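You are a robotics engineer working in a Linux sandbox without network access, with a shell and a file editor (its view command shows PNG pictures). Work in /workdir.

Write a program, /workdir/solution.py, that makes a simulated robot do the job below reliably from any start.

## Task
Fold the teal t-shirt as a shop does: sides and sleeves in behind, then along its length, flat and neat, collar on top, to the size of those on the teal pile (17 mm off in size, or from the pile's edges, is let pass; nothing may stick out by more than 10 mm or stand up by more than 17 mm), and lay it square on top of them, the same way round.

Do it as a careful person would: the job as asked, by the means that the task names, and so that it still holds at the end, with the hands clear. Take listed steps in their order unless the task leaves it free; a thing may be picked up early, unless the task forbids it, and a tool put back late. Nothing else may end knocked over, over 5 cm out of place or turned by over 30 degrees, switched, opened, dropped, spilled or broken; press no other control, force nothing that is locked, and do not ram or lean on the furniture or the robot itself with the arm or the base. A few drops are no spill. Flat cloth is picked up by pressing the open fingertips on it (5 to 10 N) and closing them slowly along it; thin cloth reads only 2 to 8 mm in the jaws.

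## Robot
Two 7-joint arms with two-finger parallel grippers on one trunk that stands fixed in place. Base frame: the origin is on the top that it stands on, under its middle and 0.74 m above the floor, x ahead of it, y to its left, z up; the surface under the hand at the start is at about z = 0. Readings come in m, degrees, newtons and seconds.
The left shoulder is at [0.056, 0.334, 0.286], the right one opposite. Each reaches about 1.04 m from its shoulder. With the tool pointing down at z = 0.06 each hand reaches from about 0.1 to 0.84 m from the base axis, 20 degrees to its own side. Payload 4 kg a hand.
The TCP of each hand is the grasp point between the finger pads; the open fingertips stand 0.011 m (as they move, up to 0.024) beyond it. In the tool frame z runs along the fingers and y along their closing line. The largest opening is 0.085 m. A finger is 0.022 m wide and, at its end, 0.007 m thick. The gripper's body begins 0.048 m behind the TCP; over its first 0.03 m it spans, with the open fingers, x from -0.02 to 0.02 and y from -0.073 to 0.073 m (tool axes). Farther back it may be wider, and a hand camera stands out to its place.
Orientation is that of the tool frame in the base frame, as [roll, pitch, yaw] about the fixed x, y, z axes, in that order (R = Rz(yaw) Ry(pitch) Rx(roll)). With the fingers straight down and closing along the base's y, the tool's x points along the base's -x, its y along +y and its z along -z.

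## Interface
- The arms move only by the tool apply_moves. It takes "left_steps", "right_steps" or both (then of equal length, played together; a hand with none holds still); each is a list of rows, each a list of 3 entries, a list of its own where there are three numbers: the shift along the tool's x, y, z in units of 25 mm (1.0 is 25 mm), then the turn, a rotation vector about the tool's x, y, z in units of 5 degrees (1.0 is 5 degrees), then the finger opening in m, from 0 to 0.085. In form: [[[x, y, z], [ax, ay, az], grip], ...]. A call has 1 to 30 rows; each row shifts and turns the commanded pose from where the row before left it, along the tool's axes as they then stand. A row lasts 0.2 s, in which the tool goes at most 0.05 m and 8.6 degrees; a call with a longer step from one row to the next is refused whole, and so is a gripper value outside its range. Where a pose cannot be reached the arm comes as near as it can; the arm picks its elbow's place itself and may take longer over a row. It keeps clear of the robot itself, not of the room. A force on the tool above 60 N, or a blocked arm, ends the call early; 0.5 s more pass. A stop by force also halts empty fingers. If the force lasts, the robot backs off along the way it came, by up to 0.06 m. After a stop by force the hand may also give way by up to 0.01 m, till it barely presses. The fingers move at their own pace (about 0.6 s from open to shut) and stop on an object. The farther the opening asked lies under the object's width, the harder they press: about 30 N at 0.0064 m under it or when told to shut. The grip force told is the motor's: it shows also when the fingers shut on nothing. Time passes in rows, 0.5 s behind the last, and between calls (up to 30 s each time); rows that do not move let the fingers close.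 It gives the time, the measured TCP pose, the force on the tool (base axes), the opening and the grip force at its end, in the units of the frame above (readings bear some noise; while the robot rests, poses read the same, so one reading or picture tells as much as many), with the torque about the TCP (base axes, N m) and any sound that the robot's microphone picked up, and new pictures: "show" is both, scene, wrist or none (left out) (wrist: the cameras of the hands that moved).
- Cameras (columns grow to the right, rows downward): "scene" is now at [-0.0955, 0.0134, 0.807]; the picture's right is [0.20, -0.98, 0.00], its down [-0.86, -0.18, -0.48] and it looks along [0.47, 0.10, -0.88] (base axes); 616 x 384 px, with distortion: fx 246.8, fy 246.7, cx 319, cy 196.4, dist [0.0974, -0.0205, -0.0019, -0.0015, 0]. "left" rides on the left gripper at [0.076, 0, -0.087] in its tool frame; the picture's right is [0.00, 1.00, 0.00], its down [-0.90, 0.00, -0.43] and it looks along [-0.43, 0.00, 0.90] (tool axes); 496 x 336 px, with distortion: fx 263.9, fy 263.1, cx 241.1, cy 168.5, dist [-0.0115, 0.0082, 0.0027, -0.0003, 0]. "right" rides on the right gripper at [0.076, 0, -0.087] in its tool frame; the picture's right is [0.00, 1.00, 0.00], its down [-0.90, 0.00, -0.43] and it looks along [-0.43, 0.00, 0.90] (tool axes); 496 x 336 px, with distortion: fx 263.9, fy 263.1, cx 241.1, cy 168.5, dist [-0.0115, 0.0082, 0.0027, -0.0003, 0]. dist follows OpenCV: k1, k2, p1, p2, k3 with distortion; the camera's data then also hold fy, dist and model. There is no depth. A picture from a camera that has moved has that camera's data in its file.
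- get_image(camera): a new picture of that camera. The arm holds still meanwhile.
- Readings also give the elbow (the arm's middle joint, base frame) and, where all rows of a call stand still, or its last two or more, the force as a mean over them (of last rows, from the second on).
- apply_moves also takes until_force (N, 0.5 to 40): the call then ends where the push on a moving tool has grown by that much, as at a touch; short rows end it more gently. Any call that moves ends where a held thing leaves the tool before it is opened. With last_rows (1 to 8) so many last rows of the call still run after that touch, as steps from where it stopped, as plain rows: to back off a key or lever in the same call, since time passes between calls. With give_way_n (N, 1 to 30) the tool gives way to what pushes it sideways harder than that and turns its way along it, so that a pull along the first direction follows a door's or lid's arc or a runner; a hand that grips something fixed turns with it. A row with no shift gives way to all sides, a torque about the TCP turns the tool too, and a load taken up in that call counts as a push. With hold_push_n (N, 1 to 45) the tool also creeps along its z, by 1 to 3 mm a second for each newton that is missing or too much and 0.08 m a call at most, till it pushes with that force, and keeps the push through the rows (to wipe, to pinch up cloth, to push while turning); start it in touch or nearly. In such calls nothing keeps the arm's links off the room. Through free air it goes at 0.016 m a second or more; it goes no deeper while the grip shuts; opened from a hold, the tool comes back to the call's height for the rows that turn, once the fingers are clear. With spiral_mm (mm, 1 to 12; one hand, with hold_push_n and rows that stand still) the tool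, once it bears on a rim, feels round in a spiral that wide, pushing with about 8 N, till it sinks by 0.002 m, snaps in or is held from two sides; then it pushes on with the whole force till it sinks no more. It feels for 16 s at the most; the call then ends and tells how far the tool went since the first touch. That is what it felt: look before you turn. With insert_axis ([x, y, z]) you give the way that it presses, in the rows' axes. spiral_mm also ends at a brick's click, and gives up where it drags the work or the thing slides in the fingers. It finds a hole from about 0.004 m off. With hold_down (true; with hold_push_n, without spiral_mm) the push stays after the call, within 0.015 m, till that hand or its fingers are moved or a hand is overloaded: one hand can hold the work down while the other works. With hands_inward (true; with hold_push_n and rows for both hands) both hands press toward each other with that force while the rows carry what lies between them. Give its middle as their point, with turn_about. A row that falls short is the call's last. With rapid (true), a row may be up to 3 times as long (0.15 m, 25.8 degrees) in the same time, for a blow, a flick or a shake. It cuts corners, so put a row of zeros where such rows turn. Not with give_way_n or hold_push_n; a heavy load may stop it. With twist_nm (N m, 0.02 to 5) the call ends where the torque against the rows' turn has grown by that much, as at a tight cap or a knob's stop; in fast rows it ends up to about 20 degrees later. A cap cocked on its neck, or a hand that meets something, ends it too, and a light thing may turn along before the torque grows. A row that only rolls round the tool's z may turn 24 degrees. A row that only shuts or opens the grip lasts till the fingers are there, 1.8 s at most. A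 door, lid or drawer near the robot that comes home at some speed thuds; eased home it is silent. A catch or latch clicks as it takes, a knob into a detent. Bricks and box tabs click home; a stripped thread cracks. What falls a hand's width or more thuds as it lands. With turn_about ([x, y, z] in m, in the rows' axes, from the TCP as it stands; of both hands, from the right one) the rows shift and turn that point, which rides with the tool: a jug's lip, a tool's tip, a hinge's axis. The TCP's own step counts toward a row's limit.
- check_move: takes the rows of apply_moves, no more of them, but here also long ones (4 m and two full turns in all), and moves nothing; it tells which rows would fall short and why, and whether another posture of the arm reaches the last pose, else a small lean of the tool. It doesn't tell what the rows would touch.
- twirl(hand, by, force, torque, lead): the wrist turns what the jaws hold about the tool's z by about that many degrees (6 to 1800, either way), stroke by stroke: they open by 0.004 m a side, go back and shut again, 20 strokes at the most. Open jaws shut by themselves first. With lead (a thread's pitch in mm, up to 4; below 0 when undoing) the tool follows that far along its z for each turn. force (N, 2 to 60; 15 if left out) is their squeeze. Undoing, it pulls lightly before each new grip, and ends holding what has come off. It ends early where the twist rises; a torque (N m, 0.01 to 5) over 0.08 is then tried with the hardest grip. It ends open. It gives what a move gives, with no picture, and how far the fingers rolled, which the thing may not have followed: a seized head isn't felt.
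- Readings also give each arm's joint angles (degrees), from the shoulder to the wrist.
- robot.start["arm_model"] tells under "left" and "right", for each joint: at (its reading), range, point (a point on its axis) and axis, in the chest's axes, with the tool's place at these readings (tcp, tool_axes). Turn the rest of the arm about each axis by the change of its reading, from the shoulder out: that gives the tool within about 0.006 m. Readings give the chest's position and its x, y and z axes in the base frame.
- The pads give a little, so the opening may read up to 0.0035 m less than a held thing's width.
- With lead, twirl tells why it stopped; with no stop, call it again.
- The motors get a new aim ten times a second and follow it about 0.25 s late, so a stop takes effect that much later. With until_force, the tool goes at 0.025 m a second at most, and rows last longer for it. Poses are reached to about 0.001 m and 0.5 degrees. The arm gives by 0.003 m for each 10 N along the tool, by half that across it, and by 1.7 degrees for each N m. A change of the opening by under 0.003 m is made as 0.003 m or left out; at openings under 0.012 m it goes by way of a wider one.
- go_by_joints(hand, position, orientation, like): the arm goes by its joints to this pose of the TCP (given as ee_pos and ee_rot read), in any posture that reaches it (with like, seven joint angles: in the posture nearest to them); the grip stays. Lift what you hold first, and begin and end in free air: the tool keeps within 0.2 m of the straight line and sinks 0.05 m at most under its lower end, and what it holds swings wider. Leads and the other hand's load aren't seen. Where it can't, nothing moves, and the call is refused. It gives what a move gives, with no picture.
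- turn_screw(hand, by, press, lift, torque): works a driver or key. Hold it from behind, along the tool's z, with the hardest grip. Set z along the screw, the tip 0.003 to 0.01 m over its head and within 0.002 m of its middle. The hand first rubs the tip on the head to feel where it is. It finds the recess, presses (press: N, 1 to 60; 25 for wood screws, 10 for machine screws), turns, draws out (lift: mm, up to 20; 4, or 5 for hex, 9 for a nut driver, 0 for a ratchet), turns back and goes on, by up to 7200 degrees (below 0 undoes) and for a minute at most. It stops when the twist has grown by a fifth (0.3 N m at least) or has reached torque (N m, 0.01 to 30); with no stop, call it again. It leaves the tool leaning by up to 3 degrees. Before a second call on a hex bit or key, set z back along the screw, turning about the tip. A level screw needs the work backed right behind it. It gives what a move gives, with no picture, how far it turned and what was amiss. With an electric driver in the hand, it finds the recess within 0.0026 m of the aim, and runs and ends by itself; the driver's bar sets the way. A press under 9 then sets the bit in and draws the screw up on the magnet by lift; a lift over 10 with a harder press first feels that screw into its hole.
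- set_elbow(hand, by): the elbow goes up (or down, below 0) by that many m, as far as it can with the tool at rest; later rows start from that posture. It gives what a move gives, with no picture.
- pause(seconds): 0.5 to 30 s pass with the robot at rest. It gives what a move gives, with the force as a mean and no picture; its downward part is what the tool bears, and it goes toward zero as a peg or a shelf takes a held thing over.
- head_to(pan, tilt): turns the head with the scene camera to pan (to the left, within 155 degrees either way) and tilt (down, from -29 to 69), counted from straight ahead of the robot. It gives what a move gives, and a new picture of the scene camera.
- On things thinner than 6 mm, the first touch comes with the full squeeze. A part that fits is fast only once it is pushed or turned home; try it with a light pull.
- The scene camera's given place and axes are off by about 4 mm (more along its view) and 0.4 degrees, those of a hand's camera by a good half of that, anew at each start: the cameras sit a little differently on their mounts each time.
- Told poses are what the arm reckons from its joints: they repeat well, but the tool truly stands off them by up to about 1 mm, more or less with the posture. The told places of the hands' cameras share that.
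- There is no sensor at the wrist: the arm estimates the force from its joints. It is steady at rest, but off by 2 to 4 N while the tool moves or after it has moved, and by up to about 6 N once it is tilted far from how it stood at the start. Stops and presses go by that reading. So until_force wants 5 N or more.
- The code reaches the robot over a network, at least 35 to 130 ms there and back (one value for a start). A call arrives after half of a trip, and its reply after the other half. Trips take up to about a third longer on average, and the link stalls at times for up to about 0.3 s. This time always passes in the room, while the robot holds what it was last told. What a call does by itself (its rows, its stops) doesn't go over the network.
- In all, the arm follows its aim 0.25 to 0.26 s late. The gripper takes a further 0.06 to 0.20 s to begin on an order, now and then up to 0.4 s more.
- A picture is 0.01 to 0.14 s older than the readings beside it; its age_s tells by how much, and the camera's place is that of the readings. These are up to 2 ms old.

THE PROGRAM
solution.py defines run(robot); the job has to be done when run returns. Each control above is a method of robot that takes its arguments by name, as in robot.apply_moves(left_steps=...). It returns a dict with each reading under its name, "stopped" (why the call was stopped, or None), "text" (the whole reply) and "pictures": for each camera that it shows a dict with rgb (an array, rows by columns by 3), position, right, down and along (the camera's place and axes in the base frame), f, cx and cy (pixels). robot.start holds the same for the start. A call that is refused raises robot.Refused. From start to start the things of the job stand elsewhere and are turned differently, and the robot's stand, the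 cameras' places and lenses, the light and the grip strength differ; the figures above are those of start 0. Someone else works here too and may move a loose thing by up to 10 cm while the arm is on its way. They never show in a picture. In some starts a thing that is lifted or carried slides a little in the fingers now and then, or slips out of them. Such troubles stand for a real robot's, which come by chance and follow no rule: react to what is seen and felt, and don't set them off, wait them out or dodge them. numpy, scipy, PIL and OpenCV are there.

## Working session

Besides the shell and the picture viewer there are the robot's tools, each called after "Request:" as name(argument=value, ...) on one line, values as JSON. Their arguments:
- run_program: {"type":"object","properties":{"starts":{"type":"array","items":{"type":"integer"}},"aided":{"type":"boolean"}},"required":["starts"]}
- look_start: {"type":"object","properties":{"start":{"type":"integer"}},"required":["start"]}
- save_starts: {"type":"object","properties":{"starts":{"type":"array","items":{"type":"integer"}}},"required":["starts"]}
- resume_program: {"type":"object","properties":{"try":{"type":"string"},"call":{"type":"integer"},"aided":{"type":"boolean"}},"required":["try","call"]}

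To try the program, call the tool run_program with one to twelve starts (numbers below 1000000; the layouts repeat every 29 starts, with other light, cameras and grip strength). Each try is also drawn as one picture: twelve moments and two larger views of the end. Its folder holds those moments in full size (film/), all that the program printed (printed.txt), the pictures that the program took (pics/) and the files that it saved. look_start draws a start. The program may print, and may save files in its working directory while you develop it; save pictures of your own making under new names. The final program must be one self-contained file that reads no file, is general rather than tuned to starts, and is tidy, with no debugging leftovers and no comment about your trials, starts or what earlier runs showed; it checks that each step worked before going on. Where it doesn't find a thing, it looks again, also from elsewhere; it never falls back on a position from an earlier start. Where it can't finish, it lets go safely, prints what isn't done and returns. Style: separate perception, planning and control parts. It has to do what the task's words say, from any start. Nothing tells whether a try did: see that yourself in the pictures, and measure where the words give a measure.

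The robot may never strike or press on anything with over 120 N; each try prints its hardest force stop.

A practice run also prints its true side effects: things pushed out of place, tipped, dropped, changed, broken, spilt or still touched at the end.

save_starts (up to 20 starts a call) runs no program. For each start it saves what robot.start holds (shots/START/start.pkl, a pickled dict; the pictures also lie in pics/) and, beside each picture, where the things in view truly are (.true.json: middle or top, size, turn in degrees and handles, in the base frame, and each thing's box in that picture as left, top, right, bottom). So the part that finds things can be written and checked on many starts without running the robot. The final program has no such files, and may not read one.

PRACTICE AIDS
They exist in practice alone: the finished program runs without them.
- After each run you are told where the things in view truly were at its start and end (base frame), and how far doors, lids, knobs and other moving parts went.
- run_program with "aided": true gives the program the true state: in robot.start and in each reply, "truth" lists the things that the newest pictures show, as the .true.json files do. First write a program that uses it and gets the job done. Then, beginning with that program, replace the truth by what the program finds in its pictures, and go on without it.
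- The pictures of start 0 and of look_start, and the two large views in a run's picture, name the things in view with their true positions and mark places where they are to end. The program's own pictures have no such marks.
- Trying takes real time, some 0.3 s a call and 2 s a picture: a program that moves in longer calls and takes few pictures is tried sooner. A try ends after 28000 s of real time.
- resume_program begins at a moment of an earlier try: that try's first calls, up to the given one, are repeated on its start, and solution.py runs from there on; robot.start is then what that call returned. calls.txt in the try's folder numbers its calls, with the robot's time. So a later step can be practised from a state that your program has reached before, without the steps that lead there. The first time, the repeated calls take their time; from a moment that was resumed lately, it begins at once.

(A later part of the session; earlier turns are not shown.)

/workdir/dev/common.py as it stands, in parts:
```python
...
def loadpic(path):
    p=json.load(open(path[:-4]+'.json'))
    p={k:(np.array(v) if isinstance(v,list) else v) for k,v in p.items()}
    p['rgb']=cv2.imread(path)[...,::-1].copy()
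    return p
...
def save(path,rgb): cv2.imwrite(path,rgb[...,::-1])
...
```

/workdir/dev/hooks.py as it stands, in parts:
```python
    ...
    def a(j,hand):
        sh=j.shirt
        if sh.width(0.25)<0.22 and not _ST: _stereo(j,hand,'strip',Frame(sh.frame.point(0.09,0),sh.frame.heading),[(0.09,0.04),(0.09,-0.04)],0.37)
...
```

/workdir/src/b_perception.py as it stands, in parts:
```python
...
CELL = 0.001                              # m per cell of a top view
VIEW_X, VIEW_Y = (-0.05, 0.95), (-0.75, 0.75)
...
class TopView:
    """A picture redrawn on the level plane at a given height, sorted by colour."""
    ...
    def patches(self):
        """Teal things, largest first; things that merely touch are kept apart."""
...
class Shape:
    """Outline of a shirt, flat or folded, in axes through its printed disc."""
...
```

```bash
cd /workdir && grep -E "SHIRT|PILE|STACK|VARY|corners" runs/024_*/log.txt | cut -c1-260; tail -30 runs/024_start25/log.txt | cut -c1-260; cat dev/hms.py dev/stages.py dev/stacks.py; ls runs/024_start25 runs/024_start25/pics
```

```text
runs/024_start1/log.txt:VARY {'V': 'B', 'CREASE': True}
runs/024_start1/log.txt:     TRUE {'name': 'teal t-shirt', 'centre': [0.399, 0.039, 0.002], 'corners': [[0.636, -0.12, 0.002], [0.625, 0.212, 0.002], [0.276, 0.287, 0.003], [0.292, -0.217, 0.003]], 'top_z': 0.008, 'own_corners': [[0.636, -0.12, 0.002], [0.625,
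runs/024_start1/log.txt:     TRUE {'name': 'teal t-shirt', 'centre': [0.399, 0.039, 0.002], 'corners': [[0.636, -0.12, 0.002], [0.625, 0.212, 0.002], [0.276, 0.287, 0.003], [0.292, -0.217, 0.003]], 'top_z': 0.008, 'own_corners': [[0.636, -0.12, 0.002], [0.625,
runs/024_start1/log.txt:PILE [ 0.3845 -0.3526  0.    ] 0.9 0.224 x 0.186 top 0.041
runs/024_start1/log.txt:     TRUE {'name': 'teal t-shirt', 'centre': [0.399, 0.039, 0.002], 'corners': [[0.636, -0.12, 0.002], [0.625, 0.212, 0.002], [0.276, 0.287, 0.003], [0.292, -0.217, 0.003]], 'top_z': 0.008, 'own_corners': [[0.636, -0.12, 0.002], [0.625,
runs/024_start1/log.txt:SHIRT disc [321, 37] hd 2.0 col -135 len 444 L 140 nan nan nan 165 165 165 R 130 nan nan nan 165 165 165 top 0.008 corners [-168, 163, 251, -253]
runs/024_start1/log.txt:     TRUE {'name': 'teal t-shirt', 'centre': [0.4, 0.012, 0.005], 'corners': [[0.636, -0.108, 0.002], [0.622, 0.138, 0.003], [0.2, 0.118, 0.015], [0.292, -0.208, 0.003]], 'top_z': 0.024, 'own_corners': [[0.636, -0.108, 0.002], [0.629, 0
runs/024_start1/log.txt:SHIRT disc [319, 45] hd 3.3 col -130 len 441 L 82 82 80 76 77 77 78 R 133 nan nan nan 167 167 148 top 0.024 corners [-171, 17, -74, -251]
runs/024_start1/log.txt:     TRUE {'name': 'teal t-shirt', 'centre': [0.398, 0.046, 0.008], 'corners': [[0.629, -0.037, 0.005], [0.622, 0.136, 0.013], [0.203, 0.118, 0.005], [0.207, -0.046, 0.011]], 'top_z': 0.025, 'own_corners': [[0.632, 0.021, 0.002], [0.625
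runs/024_start1/log.txt:SHIRT disc [311, 43] hd 1.1 col -121 len 436 L 79 80 82 85 88 89 86 R 89 86 81 82 83 86 84 top 0.025 corners [-28, 18, 52, 50]
runs/024_start1/log.txt:     TRUE {'name': 'teal t-shirt', 'centre': [0.398, 0.046, 0.008], 'corners': [[0.629, -0.037, 0.005], [0.622, 0.136, 0.013], [0.203, 0.118, 0.005], [0.207, -0.046, 0.011]], 'top_z': 0.025, 'own_corners': [[0.632, 0.021, 0.002], [0.625
runs/024_start1/log.txt:     TRUE {'name': 'teal t-shirt', 'centre': [0.398, 0.046, 0.008], 'corners': [[0.629, -0.037, 0.005], [0.622, 0.136, 0.013], [0.203, 0.118, 0.005], [0.207, -0.046, 0.011]], 'top_z': 0.025, 'own_corners': [[0.632, 0.021, 0.002], [0.625
runs/024_start1/log.txt:     TRUE {'name': 'teal t-shirt', 'centre': [0.398, 0.045, 0.007], 'corners': [[0.626, -0.036, 0.013], [0.621, 0.134, 0.012], [0.203, 0.118, 0.005], [0.215, -0.049, 0.001]], 'top_z': 0.023, 'own_corners': [[0.63, 0.021, 0.002], [0.624,
runs/024_start1/log.txt:SHIRT disc [313, 44] hd 0.3 col -124 len 436 L 78 79 83 87 88 89 86 R 92 89 84 80 83 84 81 top 0.023 corners [-24, 15, 51, 49]
runs/024_start1/log.txt:     TRUE {'name': 'teal t-shirt', 'centre': [0.392, -0.352, 0.056], 'corners': [[0.491, -0.431, 0.066], [0.484, -0.273, 0.065], [0.287, -0.266, 0.051], [0.287, -0.442, 0.064]], 'top_z': 0.082, 'own_corners': [[0.289, -0.408, 0.047], [0
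runs/024_start1/log.txt:     TRUE {'name': 'teal t-shirt', 'centre': [0.392, -0.352, 0.056], 'corners': [[0.491, -0.431, 0.066], [0.484, -0.273, 0.065], [0.287, -0.266, 0.051], [0.287, -0.442, 0.064]], 'top_z': 0.082, 'own_corners': [[0.289, -0.408, 0.047], [0
runs/024_start1/log.txt:     TRUE {'name': 'teal t-shirt', 'centre': [0.392, -0.352, 0.056], 'corners': [[0.491, -0.431, 0.066], [0.484, -0.273, 0.065], [0.287, -0.266, 0.051], [0.287, -0.442, 0.064]], 'top_z': 0.082, 'own_corners': [[0.289, -0.408, 0.047], [0
runs/024_start1/log.txt:STACK s -112..113 t -92..93 disc 9 1 dh -0.7 | disc [393, -351] hd 0.2 col -119 len 221 L 90 87 82 68 R 95 90 85 75
runs/024_start1/log.txt:  top 82 corners [(-96, -53), (-87, 29), (-23, 46), (-29, 46)]
runs/024_start1/log.txt:     TRUE {'name': 'teal t-shirt', 'centre': [0.396, -0.349, 0.053], 'corners': [[0.495, -0.428, 0.056], [0.493, -0.27, 0.048], [0.289, -0.264, 0.051], [0.302, -0.449, 0.048]], 'top_z': 0.073, 'own_corners': [[0.287, -0.406, 0.043], [0.
runs/024_start1/log.txt:     TRUE {'name': 'teal t-shirt', 'centre': [0.396, -0.349, 0.053], 'corners': [[0.495, -0.428, 0.056], [0.493, -0.27, 0.048], [0.289, -0.264, 0.051], [0.302, -0.449, 0.048]], 'top_z': 0.073, 'own_corners': [[0.287, -0.406, 0.043], [0.
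runs/024_start1/log.txt:     TRUE {'name': 'teal t-shirt', 'centre': [0.396, -0.349, 0.053], 'corners': [[0.495, -0.428, 0.056], [0.493, -0.27, 0.048], [0.289, -0.264, 0.051], [0.302, -0.449, 0.048]], 'top_z': 0.073, 'own_corners': [[0.287, -0.406, 0.043], [0.
runs/024_start1/log.txt:STACK s -104..120 t -93..96 disc 18 9 dh -0.2 | disc [403, -343] hd 0.7 col -121 len 222 L 86 83 78 65 R 102 97 94 77
runs/024_start1/log.txt:  top 73 corners [(-98, -51), (-90, 34), (-20, 47), (-25, 47)]
runs/024_start12/log.txt:VARY {'V': 'B', 'CREASE': False}
runs/024_start12/log.txt:     TRUE {'name': 'teal t-shirt', 'centre': [0.39, 0.003, 0.002], 'corners': [[0.629, -0.153, 0.002], [0.613, 0.18, 0.002], [0.263, 0.249, 0.003], [0.287, -0.255, 0.003]], 'top_z': 0.008, 'own_corners': [[0.629, -0.153, 0.002], [0.613
runs/024_start12/log.txt:     TRUE {'name': 'teal t-shirt', 'centre': [0.39, 0.003, 0.002], 'corners': [[0.629, -0.153, 0.002], [0.613, 0.18, 0.002], [0.263, 0.249, 0.003], [0.287, -0.255, 0.003]], 'top_z': 0.008, 'own_corners': [[0.629, -0.153, 0.002], [0.613
runs/024_start12/log.txt:PILE [ 0.4176 -0.3728  0.    ] 10.3 0.223 x 0.185 top 0.042
runs/024_start12/log.txt:     TRUE {'name': 'teal t-shirt', 'centre': [0.39, 0.003, 0.002], 'corners': [[0.629, -0.153, 0.002], [0.613, 0.18, 0.002], [0.263, 0.249, 0.003], [0.287, -0.255, 0.003]], 'top_z': 0.008, 'own_corners': [[0.629, -0.153, 0.002], [0.613
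runs/024_start12/log.txt:SHIRT disc [311, 1] hd 2.3 col -135 len 442 L 140 nan nan nan 163 163 156 R 126 nan nan nan 164 164 164 top 0.008 corners [-166, 166, 249, -254]
runs/024_start12/log.txt:     TRUE {'name': 'teal t-shirt', 'centre': [0.392, -0.022, 0.005], 'corners': [[0.632, -0.135, 0.002], [0.609, 0.107, 0.019], [0.195, 0.085, 0.008], [0.291, -0.245, 0.002]], 'top_z': 0.023, 'own_corners': [[0.632, -0.135, 0.002], [0.
runs/024_start12/log.txt:SHIRT disc [314, 10] hd 4.1 col -129 len 441 L 87 85 82 79 79 78 80 R 137 nan nan 164 164 164 146 top 0.023 corners [-166, 15, -65, -252]
runs/024_start12/log.txt:     TRUE {'name': 'teal t-shirt', 'centre': [0.389, 0.012, 0.008], 'corners': [[0.623, -0.068, 0.006], [0.607, 0.107, 0.011], [0.19, 0.078, 0.012], [0.204, -0.084, 0.008]], 'top_z': 0.027, 'own_corners': [[0.626, -0.01, 0.002], [0.609
runs/024_start12/log.txt:SHIRT disc [300, 6] hd 1.8 col -120 len 435 L 80 81 85 87 88 88 82 R 82 81 80 81 81 83 83 top 0.027 corners [-26, 18, 48, 52]
runs/024_start12/log.txt:     TRUE {'name': 'teal t-shirt', 'centre': [0.389, 0.012, 0.008], 'corners': [[0.623, -0.068, 0.006], [0.607, 0.107, 0.011], [0.19, 0.078, 0.012], [0.204, -0.084, 0.008]], 'top_z': 0.027, 'own_corners': [[0.626, -0.01, 0.002], [0.609
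runs/024_start12/log.txt:     TRUE {'name': 'teal t-shirt', 'centre': [0.389, 0.012, 0.008], 'corners': [[0.623, -0.068, 0.006], [0.607, 0.107, 0.011], [0.19, 0.078, 0.012], [0.204, -0.084, 0.008]], 'top_z': 0.027, 'own_corners': [[0.626, -0.01, 0.002], [0.609
runs/024_start12/log.txt:     TRUE {'name': 'teal t-shirt', 'centre': [0.433, -0.37, 0.056], 'corners': [[0.54, -0.435, 0.068], [0.518, -0.275, 0.063], [0.312, -0.308, 0.057], [0.345, -0.48, 0.063]], 'top_z': 0.077, 'own_corners': [[0.338, -0.437, 0.048], [0.3
runs/024_start12/log.txt:     TRUE {'name': 'teal t-shirt', 'centre': [0.433, -0.37, 0.056], 'corners': [[0.54, -0.435, 0.068], [0.518, -0.275, 0.063], [0.312, -0.308, 0.057], [0.345, -0.48, 0.063]], 'top_z': 0.077, 'own_corners': [[0.338, -0.437, 0.048], [0.3
runs/024_start12/log.txt:     TRUE {'name': 'teal t-shirt', 'centre': [0.433, -0.37, 0.056], 'corners': [[0.54, -0.435, 0.068], [0.518, -0.275, 0.063], [0.312, -0.308, 0.057], [0.345, -0.48, 0.063]], 'top_z': 0.077, 'own_corners': [[0.338, -0.437, 0.048], [0.3
runs/024_start12/log.txt:STACK s -96..127 t -98..92 disc 27 -6 dh -0.3 | disc [445, -374] hd 10.0 col -123 len 221 L 96 93 92 79 R 92 88 84 69
runs/024_start12/log.txt:  top 77 corners [(-89, -48), (-76, 24), (-23, 46), (-32, 43)]
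runs/024_start12/log.txt:     TRUE {'name': 'teal t-shirt', 'centre': [0.437, -0.37, 0.053], 'corners': [[0.553, -0.431, 0.047], [0.52, -0.272, 0.05], [0.317, -0.306, 0.058], [0.362, -0.488, 0.051]], 'top_z': 0.072, 'own_corners': [[0.337, -0.438, 0.045], [0.3
runs/024_start12/log.txt:     TRUE {'name': 'teal t-shirt', 'centre': [0.437, -0.37, 0.053], 'corners': [[0.553, -0.431, 0.047], [0.52, -0.272, 0.05], [0.317, -0.306, 0.058], [0.362, -0.488, 0.051]], 'top_z': 0.072, 'own_corners': [[0.337, -0.438, 0.045], [0.3
runs/024_start12/log.txt:     TRUE {'name': 'teal t-shirt', 'centre': [0.437, -0.37, 0.053], 'corners': [[0.553, -0.431, 0.047], [0.52, -0.272, 0.05], [0.317, -0.306, 0.058], [0.362, -0.488, 0.051]], 'top_z': 0.072, 'own_corners': [[0.337, -0.438, 0.045], [0.3
runs/024_start12/log.txt:STACK s -94..131 t -104..92 disc 36 -9 dh 2.7 | disc [454, -375] hd 13.0 col -131 len 226 L 99 99 95 82 R 91 87 82 72
runs/024_start12/log.txt:  top 72 corners [(-90, -49), (-76, 24), (-21, 47), (-29, 43)]
runs/024_start18/log.txt:VARY {'V': 'A', 'CREASE': True}
runs/024_start18/log.txt:     TRUE {'name': 'teal t-shirt', 'centre': [0.391, 0.002, 0.002], 'corners': [[0.633, 0.153, 0.002], [0.293, 0.262, 0.003], [0.26, -0.242, 0.003], [0.611, -0.179, 0.002]], 'top_z': 0.008, 'own_corners': [[0.611, -0.179, 0.002], [0.63
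runs/024_start18/log.txt:     TRUE {'name': 'teal t-shirt', 'centre': [0.391, 0.002, 0.002], 'corners': [[0.633, 0.153, 0.002], [0.293, 0.262, 0.003], [0.26, -0.242, 0.003], [0.611, -0.179, 0.002]], 'top_z': 0.008, 'own_corners': [[0.611, -0.179, 0.002], [0.63
runs/024_start18/log.txt:PILE [ 0.3906 -0.3989  0.    ] -12.1 0.226 x 0.187 top 0.041
runs/024_start18/log.txt:     TRUE {'name': 'teal t-shirt', 'centre': [0.391, 0.002, 0.002], 'corners': [[0.633, 0.153, 0.002], [0.293, 0.262, 0.003], [0.26, -0.242, 0.003], [0.611, -0.179, 0.002]], 'top_z': 0.008, 'own_corners': [[0.611, -0.179, 0.002], [0.63
runs/024_start18/log.txt:SHIRT disc [315, 3] hd -4.0 col -131 len 438 L 126 nan nan nan 162 162 143 R 140 nan nan nan 164 163 143 top 0.008 corners [-160, 171, 257, -248]
runs/024_start18/log.txt:     TRUE {'name': 'teal t-shirt', 'centre': [0.389, -0.026, 0.005], 'corners': [[0.625, 0.076, 0.003], [0.184, 0.082, 0.007], [0.258, -0.229, 0.002], [0.607, -0.173, 0.002]], 'top_z': 0.023, 'own_corners': [[0.607, -0.173, 0.002], [0.
runs/024_start2/log.txt:VARY {'V': 'C', 'CREASE': True}
runs/024_start2/log.txt:     TRUE {'name': 'teal t-shirt', 'centre': [0.395, -0.006, 0.002], 'corners': [[0.64, -0.152, 0.002], [0.611, 0.18, 0.002], [0.258, 0.235, 0.003], [0.304, -0.268, 0.003]], 'top_z': 0.01, 'own_corners': [[0.64, -0.152, 0.002], [0.611, 
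runs/024_start2/log.txt:     TRUE {'name': 'teal t-shirt', 'centre': [0.395, -0.006, 0.002], 'corners': [[0.64, -0.152, 0.002], [0.611, 0.18, 0.002], [0.258, 0.235, 0.003], [0.304, -0.268, 0.003]], 'top_z': 0.01, 'own_corners': [[0.64, -0.152, 0.002], [0.611, 
runs/024_start2/log.txt:PILE [ 0.506  -0.3353  0.    ] 1.5 0.226 x 0.187 top 0.047
runs/024_start2/log.txt:     TRUE {'name': 'teal t-shirt', 'centre': [0.395, -0.006, 0.002], 'corners': [[0.64, -0.152, 0.002], [0.611, 0.18, 0.002], [0.258, 0.235, 0.003], [0.304, -0.268, 0.003]], 'top_z': 0.01, 'own_corners': [[0.64, -0.152, 0.002], [0.611, 
runs/024_start2/log.txt:SHIRT disc [315, -14] hd 5.3 col -137 len 448 L 141 nan nan nan 166 166 166 R 123 nan nan nan 167 167 166 top 0.01 corners [-167, 165, 252, -252]
runs/024_start2/log.txt:     TRUE {'name': 'teal t-shirt', 'centre': [0.399, -0.033, 0.005], 'corners': [[0.641, -0.141, 0.002], [0.609, 0.117, 0.002], [0.197, 0.066, 0.009], [0.305, -0.26, 0.003]], 'top_z': 0.023, 'own_corners': [[0.641, -0.141, 0.002], [0.62
runs/024_start2/log.txt:SHIRT disc [313, -5] hd 6.2 col -133 len 450 L 88 86 85 84 83 83 91 R 138 nan nan nan 169 169 169 top 0.023 corners [-170, 31, -68, -252]
runs/024_start2/log.txt:     TRUE {'name': 'teal t-shirt', 'centre': [0.395, 0.006, 0.008], 'corners': [[0.629, -0.072, 0.002], [0.614, 0.109, 0.002], [0.199, 0.071, 0.015], [0.209, -0.102, 0.011]], 'top_z': 0.03, 'own_corners': [[0.631, -0.012, 0.002], [0.614
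runs/024_start2/log.txt:SHIRT disc [312, -12] hd 3.2 col -129 len 442 L 92 93 97 101 103 104 98 R 86 84 80 78 79 81 79 top 0.03 corners [-17, 45, 63, 57]
runs/024_start2/log.txt:     TRUE {'name': 'teal t-shirt', 'centre': [0.395, 0.006, 0.008], 'corners': [[0.629, -0.072, 0.002], [0.614, 0.109, 0.002], [0.199, 0.071, 0.015], [0.209, -0.102, 0.011]], 'top_z': 0.03, 'own_corners': [[0.631, -0.012, 0.002], [0.614
runs/024_start2/log.txt:     TRUE {'name': 'teal t-shirt', 'centre': [0.395, 0.006, 0.008], 'corners': [[0.629, -0.072, 0.002], [0.614, 0.109, 0.002], [0.199, 0.071, 0.015], [0.209, -0.102, 0.011]], 'top_z': 0.03, 'own_corners': [[0.631, -0.012, 0.002], [0.614
runs/024_start2/log.txt:     TRUE {'name': 'teal t-shirt', 'centre': [0.394, 0.008, 0.006], 'corners': [[0.628, -0.07, 0.002], [0.609, 0.115, 0.002], [0.204, 0.077, 0.008], [0.21, -0.1, 0.007]], 'top_z': 0.025, 'own_corners': [[0.627, -0.011, 0.002], [0.609, 0
runs/024_start2/log.txt:SHIRT disc [312, -8] hd 4.3 col -128 len 437 L 94 94 95 97 100 103 94 R 87 88 85 84 86 89 86 top 0.025 corners [-26, 41, 57, 54]
runs/024_start2/log.txt:     TRUE {'name': 'teal t-shirt', 'centre': [0.52, -0.336, 0.057], 'corners': [[0.612, -0.423, 0.064], [0.607, -0.247, 0.071], [0.412, -0.246, 0.049], [0.409, -0.432, 0.047]], 'top_z': 0.081, 'own_corners': [[0.429, -0.395, 0.043], [0.
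runs/024_start2/log.txt:     TRUE {'name': 'teal t-shirt', 'centre': [0.52, -0.336, 0.057], 'corners': [[0.612, -0.423, 0.064], [0.607, -0.247, 0.071], [0.412, -0.246, 0.049], [0.409, -0.432, 0.047]], 'top_z': 0.081, 'own_corners': [[0.429, -0.395, 0.043], [0.
runs/024_start2/log.txt:     TRUE {'name': 'teal t-shirt', 'centre': [0.52, -0.336, 0.057], 'corners': [[0.612, -0.423, 0.064], [0.607, -0.247, 0.071], [0.412, -0.246, 0.049], [0.409, -0.432, 0.047]], 'top_z': 0.081, 'own_corners': [[0.429, -0.395, 0.043], [0.
runs/024_start2/log.txt:STACK s -109..122 t -100..98 disc 9 -4 dh 0.8 | disc [515, -339] hd 2.3 col -119 len 229 L 102 98 96 83 R 93 92 88 80
runs/024_start2/log.txt:  top 81 corners [(-78, -57), (-57, 35), (-9, 37), (-44, 16)]
runs/024_start2/log.txt:     TRUE {'name': 'teal t-shirt', 'centre': [0.521, -0.334, 0.054], 'corners': [[0.616, -0.424, 0.056], [0.611, -0.241, 0.052], [0.413, -0.245, 0.048], [0.41, -0.432, 0.05]], 'top_z': 0.075, 'own_corners': [[0.425, -0.395, 0.044], [0.4
runs/024_start2/log.txt:     TRUE {'name': 'teal t-shirt', 'centre': [0.521, -0.334, 0.054], 'corners': [[0.616, -0.424, 0.056], [0.611, -0.241, 0.052], [0.413, -0.245, 0.048], [0.41, -0.432, 0.05]], 'top_z': 0.075, 'own_corners': [[0.425, -0.395, 0.044], [0.4
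< truncated lines 75-80 >
...02], 'corners': [[0.645, -0.146, 0.002], [0.614, 0.186, 0.002], [0.262, 0.24, 0.003], [0.307, -0.262, 0.003]], 'top_z': 0.008, 'own_corners': [[0.645, -0.146, 0.002], [0.6
runs/024_start25/log.txt:PILE [ 0.4328 -0.3702  0.    ] 11.2 0.235 x 0.196 top 0.022
runs/024_start25/log.txt:     TRUE {'name': 'teal t-shirt', 'centre': [0.399, -0.001, 0.002], 'corners': [[0.645, -0.146, 0.002], [0.614, 0.186, 0.002], [0.262, 0.24, 0.003], [0.307, -0.262, 0.003]], 'top_z': 0.008, 'own_corners': [[0.645, -0.146, 0.002], [0.6
runs/024_start25/log.txt:SHIRT disc [323, -8] hd 5.2 col -138 len 448 L 150 nan nan nan 166 166 166 R nan nan nan nan 167 167 167 top 0.008 corners [-166, 167, 252, -251]
runs/024_start25/log.txt:     TRUE {'name': 'teal t-shirt', 'centre': [0.402, -0.021, 0.004], 'corners': [[0.645, -0.136, 0.004], [0.616, 0.124, 0.002], [0.207, 0.085, 0.006], [0.306, -0.249, 0.002]], 'top_z': 0.022, 'own_corners': [[0.645, -0.136, 0.004], [0.
runs/024_start25/log.txt:SHIRT disc [318, 5] hd 5.5 col -132 len 441 L 92 91 87 85 86 86 87 R 146 nan nan nan 166 167 148 top 0.022 corners [-171, 31, -57, -251]
runs/024_start25/log.txt:     TRUE {'name': 'teal t-shirt', 'centre': [0.398, 0.01, 0.008], 'corners': [[0.631, -0.074, 0.007], [0.618, 0.109, 0.012], [0.202, 0.082, 0.01], [0.191, -0.068, 0.006]], 'top_z': 0.022, 'own_corners': [[0.631, -0.017, 0.002], [0.617
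runs/024_start25/log.txt:SHIRT disc [318, -2] hd 2.1 col -128 len 440 L 93 95 96 98 100 98 94 R 92 89 85 86 87 86 88 top 0.022 corners [-26, 36, 69, 59]
runs/024_start25/log.txt:     TRUE {'name': 'teal t-shirt', 'centre': [0.398, 0.01, 0.008], 'corners': [[0.631, -0.074, 0.007], [0.618, 0.109, 0.012], [0.202, 0.082, 0.01], [0.191, -0.068, 0.006]], 'top_z': 0.022, 'own_corners': [[0.631, -0.017, 0.002], [0.617
runs/024_start25/log.txt:     TRUE {'name': 'teal t-shirt', 'centre': [0.398, 0.01, 0.008], 'corners': [[0.631, -0.074, 0.007], [0.618, 0.109, 0.012], [0.202, 0.082, 0.01], [0.191, -0.068, 0.006]], 'top_z': 0.022, 'own_corners': [[0.631, -0.017, 0.002], [0.617
runs/024_start25/log.txt:     TRUE {'name': 'teal t-shirt', 'centre': [0.445, -0.364, 0.057], 'corners': [[0.557, -0.432, 0.062], [0.527, -0.26, 0.052], [0.324, -0.287, 0.051], [0.365, -0.487, 0.047]], 'top_z': 0.08, 'own_corners': [[0.379, -0.452, 0.052], [0.
runs/024_start25/log.txt:     TRUE {'name': 'teal t-shirt', 'centre': [0.445, -0.364, 0.057], 'corners': [[0.557, -0.432, 0.062], [0.527, -0.26, 0.052], [0.324, -0.287, 0.051], [0.365, -0.487, 0.047]], 'top_z': 0.08, 'own_corners': [[0.379, -0.452, 0.052], [0.
runs/024_start25/log.txt:     TRUE {'name': 'teal t-shirt', 'centre': [0.445, -0.364, 0.057], 'corners': [[0.557, -0.432, 0.062], [0.527, -0.26, 0.052], [0.324, -0.287, 0.051], [0.365, -0.487, 0.047]], 'top_z': 0.08, 'own_corners': [[0.379, -0.452, 0.052], [0.
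runs/024_start25/log.txt:STACK s -119..123 t -106..113 disc 1 1 dh -0.4 | disc [434, -369] hd 10.8 col -120 len 240 L 109 107 98 96 R 106 104 95 92
runs/024_start25/log.txt:  top 80 corners [(-68, -69), (-57, 61), (-47, 61), (-50, 21)]
runs/024_start6/log.txt:VARY {'V': 'A', 'CREASE': False}
runs/024_start6/log.txt:     TRUE {'name': 'teal t-shirt', 'centre': [0.384, 0.017, 0.002], 'corners': [[0.615, -0.15, 0.002], [0.616, 0.183, 0.002], [0.27, 0.269, 0.003], [0.269, -0.235, 0.003]], 'top_z': 0.008, 'own_corners': [[0.615, -0.15, 0.002], [0.616, 
runs/024_start6/log.txt:     TRUE {'name': 'teal t-shirt', 'centre': [0.384, 0.017, 0.002], 'corners': [[0.615, -0.15, 0.002], [0.616, 0.183, 0.002], [0.27, 0.269, 0.003], [0.269, -0.235, 0.003]], 'top_z': 0.008, 'own_corners': [[0.615, -0.15, 0.002], [0.616, 
runs/024_start6/log.txt:PILE [ 0.3862 -0.3771  0.    ] 3.9 0.224 x 0.186 top 0.040
runs/024_start6/log.txt:     TRUE {'name': 'teal t-shirt', 'centre': [0.384, 0.017, 0.002], 'corners': [[0.615, -0.15, 0.002], [0.616, 0.183, 0.002], [0.27, 0.269, 0.003], [0.269, -0.235, 0.003]], 'top_z': 0.008, 'own_corners': [[0.615, -0.15, 0.002], [0.616, 
runs/024_start6/log.txt:SHIRT disc [310, 19] hd -0.2 col -134 len 439 L 128 nan nan nan 163 163 143 R 141 nan nan nan 163 163 144 top 0.008 corners [-167, 165, 249, -254]
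runs/024_start6/log.txt:     TRUE {'name': 'teal t-shirt', 'centre': [0.385, -0.007, 0.005], 'corners': [[0.616, -0.139, 0.002], [0.607, 0.117, 0.008], [0.194, 0.112, 0.012], [0.269, -0.224, 0.002]], 'top_z': 0.024, 'own_corners': [[0.616, -0.139, 0.002], [0.6
runs/024_start6/log.txt:SHIRT disc [304, 23] hd 0.9 col -127 len 438 L 86 85 83 82 80 82 82 R 133 nan nan 164 165 166 145 top 0.024 corners [-167, 38, -54, -246]
runs/024_start6/log.txt:     TRUE {'name': 'teal t-shirt', 'centre': [0.384, 0.024, 0.008], 'corners': [[0.61, -0.071, 0.006], [0.61, 0.105, 0.012], [0.19, 0.103, 0.01], [0.192, -0.059, 0.02]], 'top_z': 0.024, 'own_corners': [[0.616, -0.014, 0.002], [0.605, 0.
runs/024_start6/log.txt:SHIRT disc [303, 24] hd -1.2 col -123 len 433 L 81 84 86 87 88 89 81 R 88 87 83 83 86 87 83 top 0.024 corners [-31, 29, 55, 55]
runs/024_start6/log.txt:     TRUE {'name': 'teal t-shirt', 'centre': [0.384, 0.024, 0.008], 'corners': [[0.61, -0.071, 0.006], [0.61, 0.105, 0.012], [0.19, 0.103, 0.01], [0.192, -0.059, 0.02]], 'top_z': 0.024, 'own_corners': [[0.616, -0.014, 0.002], [0.605, 0.
runs/024_start6/log.txt:     TRUE {'name': 'teal t-shirt', 'centre': [0.384, 0.024, 0.008], 'corners': [[0.61, -0.071, 0.006], [0.61, 0.105, 0.012], [0.19, 0.103, 0.01], [0.192, -0.059, 0.02]], 'top_z': 0.024, 'own_corners': [[0.616, -0.014, 0.002], [0.605, 0.
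runs/024_start6/log.txt:     TRUE {'name': 'teal t-shirt', 'centre': [0.394, -0.374, 0.057], 'corners': [[0.492, -0.451, 0.063], [0.485, -0.29, 0.059], [0.285, -0.29, 0.046], [0.293, -0.477, 0.053]], 'top_z': 0.084, 'own_corners': [[0.307, -0.416, 0.05], [0.30
runs/024_start6/log.txt:     TRUE {'name': 'teal t-shirt', 'centre': [0.394, -0.374, 0.057], 'corners': [[0.492, -0.451, 0.063], [0.485, -0.29, 0.059], [0.285, -0.29, 0.046], [0.293, -0.477, 0.053]], 'top_z': 0.084, 'own_corners': [[0.307, -0.416, 0.05], [0.30
runs/024_start6/log.txt:     TRUE {'name': 'teal t-shirt', 'centre': [0.394, -0.374, 0.057], 'corners': [[0.492, -0.451, 0.063], [0.485, -0.29, 0.059], [0.285, -0.29, 0.046], [0.293, -0.477, 0.053]], 'top_z': 0.084, 'own_corners': [[0.307, -0.416, 0.05], [0.30
runs/024_start6/log.txt:STACK s -111..110 t -101..98 disc 7 -3 dh -0.1 | disc [393, -380] hd 3.8 col -117 len 220 L 100 97 90 R 97 94 87
runs/024_start6/log.txt:  top 84 corners [(-81, -33), (-75, 40), (-26, 61), (-41, 43)]
runs/024_start6/log.txt:     TRUE {'name': 'teal t-shirt', 'centre': [0.394, -0.372, 0.053], 'corners': [[0.496, -0.454, 0.058], [0.482, -0.279, 0.057], [0.284, -0.286, 0.042], [0.294, -0.478, 0.052]], 'top_z': 0.073, 'own_corners': [[0.302, -0.417, 0.049], [0
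runs/024_start6/log.txt:     TRUE {'name': 'teal t-shirt', 'centre': [0.394, -0.372, 0.053], 'corners': [[0.496, -0.454, 0.058], [0.482, -0.279, 0.057], [0.284, -0.286, 0.042], [0.294, -0.478, 0.052]], 'top_z': 0.073, 'own_corners': [[0.302, -0.417, 0.049], [0
runs/024_start6/log.txt:     TRUE {'name': 'teal t-shirt', 'centre': [0.394, -0.372, 0.053], 'corners': [[0.496, -0.454, 0.058], [0.482, -0.279, 0.057], [0.284, -0.286, 0.042], [0.294, -0.478, 0.052]], 'top_z': 0.073, 'own_corners': [[0.302, -0.417, 0.049], [0
runs/024_start6/log.txt:STACK s -114..117 t -100..97 disc 8 -1 dh 0.9 | disc [395, -378] hd 4.8 col -121 len 227 L 99 96 91 81 R 98 95 87 80
runs/024_start6/log.txt:  top 73 corners [(-86, -34), (-76, 40), (-26, 63), (-41, 45)]
     r p=[0.5585, -0.3869, 0.2004] F=[1.1, -1.2, -3.2] gap=0.0304 j=[-18, 32, -18, 84, 10, 64, -81]
#43 [312] t=121.7 apply_moves fold_onto_pile/follow stop=None
     l p=[0.4199, 0.3299, 0.26] F=[0.9, -1.9, 0.9] gap=0.085 j=[-54, 45, -97, 103, 45, 86, 40]
#44 [314] t=124.8 apply_moves g2/_stereo/follow stop=None
     r p=[0.4042, -0.3354, 0.2357] F=[1.4, -0.4, -0.9] gap=0.0846 j=[-53, 2, -49, 122, -3, 42, 17]
#45 get_image g2/_stereo/picture 
     TRUE {'name': 'teal t-shirt', 'centre': [0.445, -0.364, 0.057], 'corners': [[0.557, -0.432, 0.062], [0.527, -0.26, 0.052], [0.324, -0.287, 0.051], [0.365, -0.487, 0.047]], 'top_z': 0.08, 'own_corners': [[0.379, -0.452, 0.052], [0.365, -0.321, 0.046], [0.3
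#46 [316] t=126.0 apply_moves g2/_stereo/follow stop=None
     r p=[0.4202, -0.414, 0.2359] F=[-0.1, 0.4, -1.1] gap=0.0846 j=[-59, 8, -43, 117, -2, 44, 30]
#47 get_image g2/_stereo/picture 
     TRUE {'name': 'teal t-shirt', 'centre': [0.445, -0.364, 0.057], 'corners': [[0.557, -0.432, 0.062], [0.527, -0.26, 0.052], [0.324, -0.287, 0.051], [0.365, -0.487, 0.047]], 'top_z': 0.08, 'own_corners': [[0.379, -0.452, 0.052], [0.365, -0.321, 0.046], [0.3
#48 [317] t=127.4 apply_moves g2/measure_stack/view_from/follow stop=None
     r p=[0.4856, -0.3591, 0.3326] F=[-0.1, -2.1, -0.1] gap=0.0846 j=[-34, 21, -43, 82, 14, 83, 1]
#49 get_image g2/measure_stack/view_from/picture 
     TRUE {'name': 'teal t-shirt', 'centre': [0.445, -0.364, 0.057], 'corners': [[0.557, -0.432, 0.062], [0.527, -0.26, 0.052], [0.324, -0.287, 0.051], [0.365, -0.487, 0.047]], 'top_z': 0.08, 'own_corners': [[0.379, -0.452, 0.052], [0.365, -0.321, 0.046], [0.3
STACK s -119..123 t -106..113 disc 1 1 dh -0.4 | disc [434, -369] hd 10.8 col -120 len 240 L 109 107 98 96 R 106 104 95 92
  top 80 corners [(-68, -69), (-57, 61), (-47, 61), (-50, 21)]
#50 [320] t=129.5 apply_moves pat/follow stop=None
     r p=[0.3489, -0.2954, 0.1964] F=[2.1, -1.7, -2.6] gap=0.0 j=[-33, 10, -45, 122, 9, 52, -6]
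#51 [369] t=136.1 apply_moves pat/follow stop=None
     r p=[0.4225, -0.2789, 0.0527] F=[-2.0, 0.2, 0.8] gap=0.0 j=[-14, 36, -30, 120, 33, 32, -29]
#52 [412] t=142.7 apply_moves pat/follow stop=None
     r p=[0.5276, -0.278, 0.0641] F=[2.2, -0.1, 2.4] gap=0.0 j=[-14, 44, -32, 99, 31, 46, -21]
#53 [459] t=149.2 apply_moves pat/follow stop=None
     r p=[0.5381, -0.3383, 0.0963] F=[1.9, -1.1, -3.8] gap=0.0 j=[-23, 42, -35, 96, 29, 51, -13]
#54 [506] t=155.7 apply_moves pat/follow stop=None
     r p=[0.5543, -0.4161, 0.0484] F=[1.2, -2.0, 1.6] gap=0.0 j=[-29, 48, -32, 93, 32, 48, -5]
#55 [522] t=157.5 apply_moves pat/follow stop=stopped in row 6 (right hand): the force on the tool passed its limit at 60 N (the readings are from after the stop); the commanded pose is now the measured one
     r p=[0.5319, -0.4306, 0.0657] F=[-1.2, -0.4, -0.3] gap=0.0 j=[-32, 45, -33, 97, 32, 47, -4]
     TEXT ['stops so far: 1, the hardest at 60 N', 'stopped in row 6 (right hand): the force on the tool passed its limit at 60 N (the readings are from after the stop); the commanded pose is now the measured one']
import sys; sys.path.insert(0,'/workdir/dev')
from hm import *
import glob,re,ast
rows=[]
for run in sorted(glob.glob(f'/workdir/runs/{sys.argv[1]}_*'),key=lambda r:int(r.split('start')[-1])):
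    if len(sys.argv)>2 and run.split('start')[-1] not in sys.argv[2:]: continue
    if not os.path.exists(run+'/stereo.pkl'): continue
    r=[]
    for tag,C,hd,ps in pickle.load(open(run+'/stereo.pkl','rb')):
        ps=[{k:(np.array(v) if isinstance(v,list) else v) for k,v in p.items()} for p in ps]
        if tag=='strip': rgb,col=show(ps,C,hd,0.235,0.115,-0.008,0.04,0.0); r.append(col)
        else:
            rgb,col=show(ps,C,hd,0.14,0.115,0.03,0.095,0.042); r.append(np.vstack([col,rgb[30:-105]]))
    H=max(x.shape[0] for x in r); r=np.hstack([np.pad(x,((0,H-x.shape[0]),(0,4),(0,0))) for x in r]).copy()
    tx=open(run+'/printed.txt').read(); m=re.search(r'VARY (.*)',tx)
    cv2.putText(r,run.split('/')[-1]+' '+(' '.join(str(v) for v in ast.literal_eval(m.group(1)).values()) if m else ''),(3,14),0,0.5,(255,255,255),1); rows.append(r)
H=max(r.shape[0] for r in rows); W=max(r.shape[1] for r in rows); rows=[np.pad(r,((0,H-r.shape[0]),(0,W-r.shape[1]),(0,0))) for r in rows]
n=max(1,2100//W)
if len(rows)<n: n=len(rows)
while len(rows)%n: rows.append(rows[0]*0)
save('/workdir/viz/a.png',np.vstack([np.hstack(rows[i:i+n]) for i in range(0,len(rows),n)]))
import sys; sys.path.insert(0,'/workdir/dev')
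from common import *
import glob,re,ast
def truth_pile(run):
    st=pickle.load(open(run+'/state.pkl','rb')); l=st['layout']
    th=json.load(open(f'/workdir/shots/{l}/pics/000_scene.true.json'))['things']
    return max([x for x in th if x['name'].startswith('folded')],key=lambda x:x['centre'][2]),[x for x in th if x['name']=='teal t-shirt'][0]
if __name__=='__main__':
  rows=[]
  for run in sorted(glob.glob(f'/workdir/runs/{sys.argv[1]}_*'),key=lambda r:int(r.split('start')[-1])):
    if len(sys.argv)>2 and run.split('start')[-1] not in sys.argv[2:]: continue
    pl,sh=truth_pile(run)
    fs=[f for f in sorted(glob.glob(run+'/pics/*.png')) if not os.path.basename(f).startswith('000') and 'scene' not in f]
    r=[]
    for f in fs[3:]:
        p=loadpic(f); c=sh['centre']
        if p['position'][1]<pl['centre'][1]+0.12: im=cv2.resize(pileview(p,pl['centre'],pl['yaw'],0.058),(330,330),interpolation=cv2.INTER_AREA)
        else: im=topview(p,c[0]-0.25,c[0]+0.28,c[1]-0.17,c[1]+0.17,res=0.53/330,grid=False)[:330]
        r.append(im)
    r=np.hstack(r) if r else np.zeros((330,10,3),np.uint8); r=r.copy(); cv2.putText(r,run.split('/')[-1],(3,14),0,0.5,(255,255,0),1); rows.append(r)
  if len(rows)>3:
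    W=max(r.shape[1] for r in rows); rows=[np.pad(r,((0,0),(0,W-r.shape[1]),(0,0))) for r in rows]
    if len(rows)%2: rows.append(rows[0]*0)
    rows=[np.hstack(rows[i:i+2]) for i in range(0,len(rows),2)]
  W=max(r.shape[1] for r in rows)
  save('/workdir/viz/a.png',np.vstack([np.pad(r,((0,0),(0,W-r.shape[1]),(0,0))) for r in rows]))
import sys; sys.path.insert(0,'/workdir/dev')
from stages import *
ims=[]
for run in sorted(glob.glob(f'/workdir/runs/{sys.argv[1]}_*'),key=lambda r:int(r.split('start')[-1])):
    try: pl,sh=truth_pile(run)
    except Exception: continue
    f=[f for f in sorted(glob.glob(run+'/pics/*_right.png'))][-1]
    im=cv2.resize(pileview(loadpic(f),pl['centre'],pl['yaw'],0.058),(330,330),interpolation=cv2.INTER_AREA)
    tx=open(run+'/printed.txt').read(); m=re.search(r'VARY (.*)',tx)
    cv2.putText(im,run.split('/')[-1]+' '+(' '.join(str(v) for v in ast.literal_eval(m.group(1)).values()) if m else ''),(3,14),0,0.45,(255,255,0),1); ims.append(im)
n=4 if len(ims)>6 else 3
while len(ims)%n: ims.append(ims[0]*0)
save('/workdir/viz/a.png',np.vstack([np.hstack(ims[i:i+n]) for i in range(0,len(ims),n)]))
runs/024_start25:
calls.txt
film
film.png
log.txt
pics
printed.txt
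solution.py
state.pkl
stereo.pkl

runs/024_start25/pics:
000_left.json
000_left.png
000_right.json
000_right.png
000_scene.json
000_scene.png
006_right.json
006_right.png
008_right.json
008_right.png
012_left.json
012_left.png
028_right.json
028_right.png
043_left.json
043_left.png
045_left.json
045_left.png
048_left.json
048_left.png
063_right.json
063_right.png
065_right.json
065_right.png
067_right.json
067_right.png
```

```bash
cd /workdir && python3 dev/stages.py 024 && python3 -c "
from PIL import Image; print(Image.open('/workdir/viz/a.png').size)"
```

```text
(6080, 990)
```

```bash
cd /workdir && cat > dev/lg.sh <<'E'
#!/bin/bash
# lg.sh RUNNO : short log
for d in $(ls -d /workdir/runs/$1_* | sort -t t -k3 -n); do echo "== $(basename $d)"; grep -hE "^(SHIRT|PILE|STACK|VARY|NOTE|  top|Not done|Trace)|stop=[^N]" $d/log.txt | cut -c1-${2:-170}; done
E
chmod +x dev/lg.sh; python3 -c "
from PIL import Image
import glob
fs=['runs/024_start25/pics/006_right.png','runs/024_start25/pics/008_right.png',sorted(glob.glob('runs/024_start18/pics/*_right.png'))[-1]]
ims=[Image.open(f) for f in fs]
W=Image.new('RGB',(1488,336))
for i,m in enumerate(ims): W.paste(m,(496*i,0))
W.save('viz/a.png')"; cat dev/common.py dev/hm.py dev/tp.py
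```

```text
import pickle, json, numpy as np, cv2, os
def loadpic(path):
    p=json.load(open(path[:-4]+'.json'))
    p={k:(np.array(v) if isinstance(v,list) else v) for k,v in p.items()}
    p['rgb']=cv2.imread(path)[...,::-1].copy()
    return p
def project(p,P):
    P=np.asarray(P,float)-p['position']
    z=P@p['along']; x=P@p['right']/z; y=P@p['down']/z
    k1,k2,p1,p2,k3=p['dist']; r2=x*x+y*y
    g=1+r2*(k1+r2*(k2+r2*k3))
    u=p['f']*(x*g+2*p1*x*y+p2*(r2+2*x*x))+p['cx']; v=p['fy']*(y*g+p1*(r2+2*y*y)+2*p2*x*y)+p['cy']
    bad=(z<=0.01)|(r2>3.2)
    return np.stack([np.where(bad,-1e4,u),np.where(bad,-1e4,v)],-1)
def topview(p,x0=0.0,x1=0.8,y0=-0.65,y1=0.45,res=0.001,z=0.002,grid=True):
    xs=np.arange(x1,x0,-res); ys=np.arange(y1,y0,-res)
    X,Y=np.meshgrid(xs,ys,indexing='ij')
    uv=project(p,np.stack([X,Y,np.full_like(X,z)],-1)).astype(np.float32)
    im=cv2.remap(p['rgb'],uv[...,0],uv[...,1],cv2.INTER_CUBIC)
    if grid:
        for x in np.arange(np.ceil(x0*10)/10,x1,0.1):
            r=int(round((x1-x)/res)); cv2.putText(im,f'{x:.1f}',(2,r),0,0.4,(255,0,0),1)
            for y in np.arange(np.ceil(y0*10)/10,y1,0.1):
                c=int(round((y1-y)/res)); cv2.drawMarker(im,(c,r),(255,0,0),cv2.MARKER_CROSS,7,1)
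        for y in np.arange(np.ceil(y0*10)/10,y1,0.1):
            c=int(round((y1-y)/res)); cv2.putText(im,f'{y:.1f}',(c-10,12),0,0.4,(255,0,0),1)
    return im
def save(path,rgb): cv2.imwrite(path,rgb[...,::-1])
def pileview(p,C,yaw,z,res=0.0006,half=0.16,size=(0.229,0.189)):
    a=np.radians(yaw-90); u=np.array([np.cos(a),np.sin(a),0]); v=np.array([-u[1],u[0],0])
    s=np.arange(half,-half,-res); U,V=np.meshgrid(s,s,indexing='ij')
    P=np.array([C[0],C[1],z])+U[...,None]*u+V[...,None]*v
    uv=project(p,P).astype(np.float32)
    im=cv2.remap(p['rgb'],uv[...,0],uv[...,1],cv2.INTER_CUBIC)
    f=lambda x:int(round((half-x)/res))
    cv2.rectangle(im,(f(size[1]/2),f(size[0]/2)),(f(-size[1]/2),f(-size[0]/2)),(255,0,0),1)
    return im
import sys; sys.path.insert(0,'/workdir/dev')
from common import *
def heightmap(pics,C,heading,hs,ht,z0,z1,res=0.001,win=9):
    a=np.radians(heading); u=np.array([np.cos(a),np.sin(a),0]); v=np.array([-u[1],u[0],0])
    U,V=np.meshgrid(np.arange(hs,-hs,-res),np.arange(ht,-ht,-res),indexing='ij')
    zs=np.arange(z0,z1,0.001); sc=[]
    gs=[]
    for p in pics:
        g=p['rgb'].astype(np.float32).sum(2); g=cv2.GaussianBlur(g,(0,0),0.6)-cv2.GaussianBlur(g,(0,0),2.5); gs.append(g)
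    for z in zs:
        P=np.array([C[0],C[1],z])+U[...,None]*u+V[...,None]*v; ims=[]
        for p,g in zip(pics,gs):
            uv=project(p,P).astype(np.float32); ims.append(cv2.remap(g,uv[...,0],uv[...,1],cv2.INTER_LINEAR))
        B=lambda x:cv2.GaussianBlur(x,(0,0),win/2.5)
        s=0;n=0
        for i in range(len(ims)):
            for j in range(i):
                s=s+B(ims[i]*ims[j])/np.sqrt(B(ims[i]**2)*B(ims[j]**2)+1e-3); n+=1
        sc.append(s/n)
    sc=np.array(sc); H=zs[sc.argmax(0)]; return H,sc.max(0),U,V,u,v
def show(pics,C,heading,hs,ht,z0,z1,base):
    H,S,U,V,u,v=heightmap(pics,C,heading,hs,ht,z0,z1)
    H=cv2.medianBlur(H.astype(np.float32),5)
    P=np.array([C[0],C[1],0])+U[...,None]*u+V[...,None]*v+H[...,None]*np.array([0,0,1.])
    uv=project(pics[0],P).astype(np.float32); rgb=cv2.remap(pics[0]['rgb'],uv[...,0],uv[...,1],cv2.INTER_LINEAR)
    col=cv2.applyColorMap(np.clip((H-base)/0.045*255,0,255).astype(np.uint8),cv2.COLORMAP_TURBO)[...,::-1].copy()
    col[S<0.25]=0
    col=cv2.resize(col,None,fx=1.5,fy=1.5,interpolation=cv2.INTER_NEAREST); rgb=cv2.resize(rgb,None,fx=1.5,fy=1.5)
    for r in range(15,H.shape[0],25):
        for c in range(15,H.shape[1],25):
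            if S[r,c]>0.25: cv2.putText(col,'%d'%round((H[r,c]-base)*1e3),(int(c*1.5)-8,int(r*1.5)+4),0,0.38,(0,0,0),1)
    return rgb,col
import sys; sys.path.insert(0,'/workdir/dev')
import common, glob, ast, time, pickle, json
exec(open('/workdir/src/a_head.py').read()+open('/workdir/src/b_perception.py').read())
if __name__=='__main__':
  for s in (10,27,9,5):
    run=f'runs/017_start{s}'
    pl=ast.literal_eval(open(run+'/printed.txt').readline())
    fs=sorted(glob.glob(run+'/pics/*right.png'))[1:4]
    T=Frame(pl['centre'],pl['yaw']-90); rays=[]
    for f in fs[:2]:
        t0=time.time(); v=TopView(common.loadpic(f),0.035); ps=v.patches()
        p=min(ps,key=lambda p:np.linalg.norm(p.centre-pl['centre'][:2])); sh=Shape(p)
        rays.append((v.camera,np.append(p.disc,0.035)))
        print(s,'t %.2f'%(time.time()-t0),'dhead %.1f'%(sh.frame.heading-T.heading),'disc',np.round(T.coordinates(p.disc),4),'collar %.4f end %.4f'%(sh.collar,sh.end),'hw',[round(sh.half_width(k,x),4) for x in(-0.08,0.05) for k in(1,-1)],'area %.4f'%p.area)
    print('  h',crossing_height(*rays))
    v=TopView(common.loadpic(fs[2]),0.003); p=v.patches()[0]; sh=Shape(p)
    tr=[t for t in json.load(open(f'shots/{s}/pics/000_scene.true.json'))['things'] if t['name']=='teal t-shirt'][0]
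    a=np.array(tr['own_corners']); w=a[1]-a[0]; hd=np.degrees(np.arctan2(-w[0],w[1]))
    print('  shirt head %.2f true %.2f'%(sh.frame.heading,hd),'neck',np.round(sh.frame.coordinates(tr['neck']),4),'hem',np.round(sh.frame.coordinates(a[:2]),4).tolist(),'collar %.4f end %.4f'%(sh.collar,sh.end),sh.half_width(1,0.25),sh.half_width(-1,0.25),p.area)
  for s in range(29):
    d=pickle.load(open(f'shots/{s}/start.pkl','rb')); th=json.load(open(f'shots/{s}/pics/000_scene.true.json'))['things']
    pl=max([x for x in th if x['name'].startswith('folded')],key=lambda x:x['centre'][2]); sh=[x for x in th if x['name']=='teal t-shirt'][0]
    ps=TopView(d['pictures']['scene'],0.01,False).patches()
    print(s,sh['centre'][:2],pl['centre'][:2],[(round(p.area,3),p.centre.round(3).tolist(),p.disc is not None,p.lettering is not None) for p in ps])
```

View /workdir/viz/a.png

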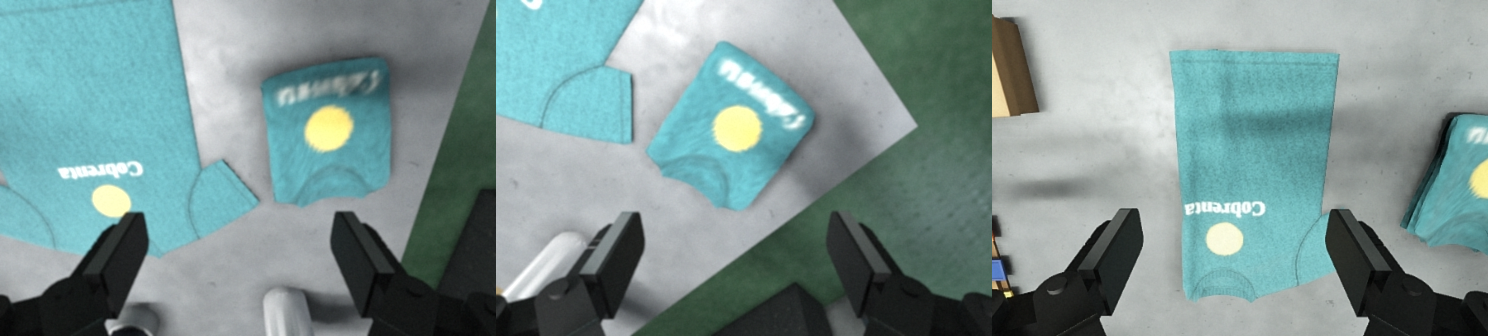

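```bash
cd /workdir && cat > /tmp/t1.py <<'E'
import sys; sys.path.insert(0,'/workdir/dev')
from tp import *
import common
ims=[]
for f,h in (('runs/024_start25/pics/006_right.png',0.035),('runs/024_start25/pics/008_right.png',0.035),(sorted(glob.glob('runs/024_start18/pics/*_right.png'))[-1],0.004)):
    p=common.loadpic(f); v=TopView(p,h); print(f,p['position'])
    im=v.rgb.astype(np.uint8).copy(); im[v.teal]=im[v.teal]*0.6
    for q in v.patches():
        print('  ',round(q.area,4),q.centre,q.disc,q.lettering)
        c=((q.outline-(VIEW_X[0],VIEW_Y[0]))/CELL).round().astype(int); im[c[:,0],c[:,1]]=(255,0,0)
        try: print('     ',Shape(q).frame.heading)
        except Failure as e: print(e)
    ims.append(im[800:100:-1,1050:150:-1][::1,::1])
common.save('viz/a.png',cv2.resize(np.hstack(ims),None,fx=0.6,fy=0.6,interpolation=cv2.INTER_AREA))
E
python3 /tmp/t1.py
```

```text
runs/024_start25/pics/006_right.png [ 0.5709 -0.233   0.3993]
   0.1077 [ 0.41560316 -0.03417036] None None
the print on the shirt's front is not in sight
   0.036 [ 0.44325845 -0.36150883] [ 0.45945745 -0.35945038] [ 0.50827925 -0.30383019]
      46.79866481124197
runs/024_start25/pics/008_right.png [ 0.5316 -0.2831  0.4003]
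   0.0361 [ 0.44077779 -0.36450547] [ 0.45774015 -0.36206313] [ 0.51594225 -0.34933588]
      11.141001896391549
   0.0276 [ 0.34421708 -0.15420787] None None
the print on the shirt's front is not in sight
runs/024_start18/pics/027_right.png [ 0.5558 -0.0155  0.4206]
   0.1019 [ 0.40433553 -0.03846844] [0.3122916  0.01741756] None
the print on the shirt's front is not in sight
   0.0224 [ 0.36678622 -0.37238245] None None
the print on the shirt's front is not in sight
```

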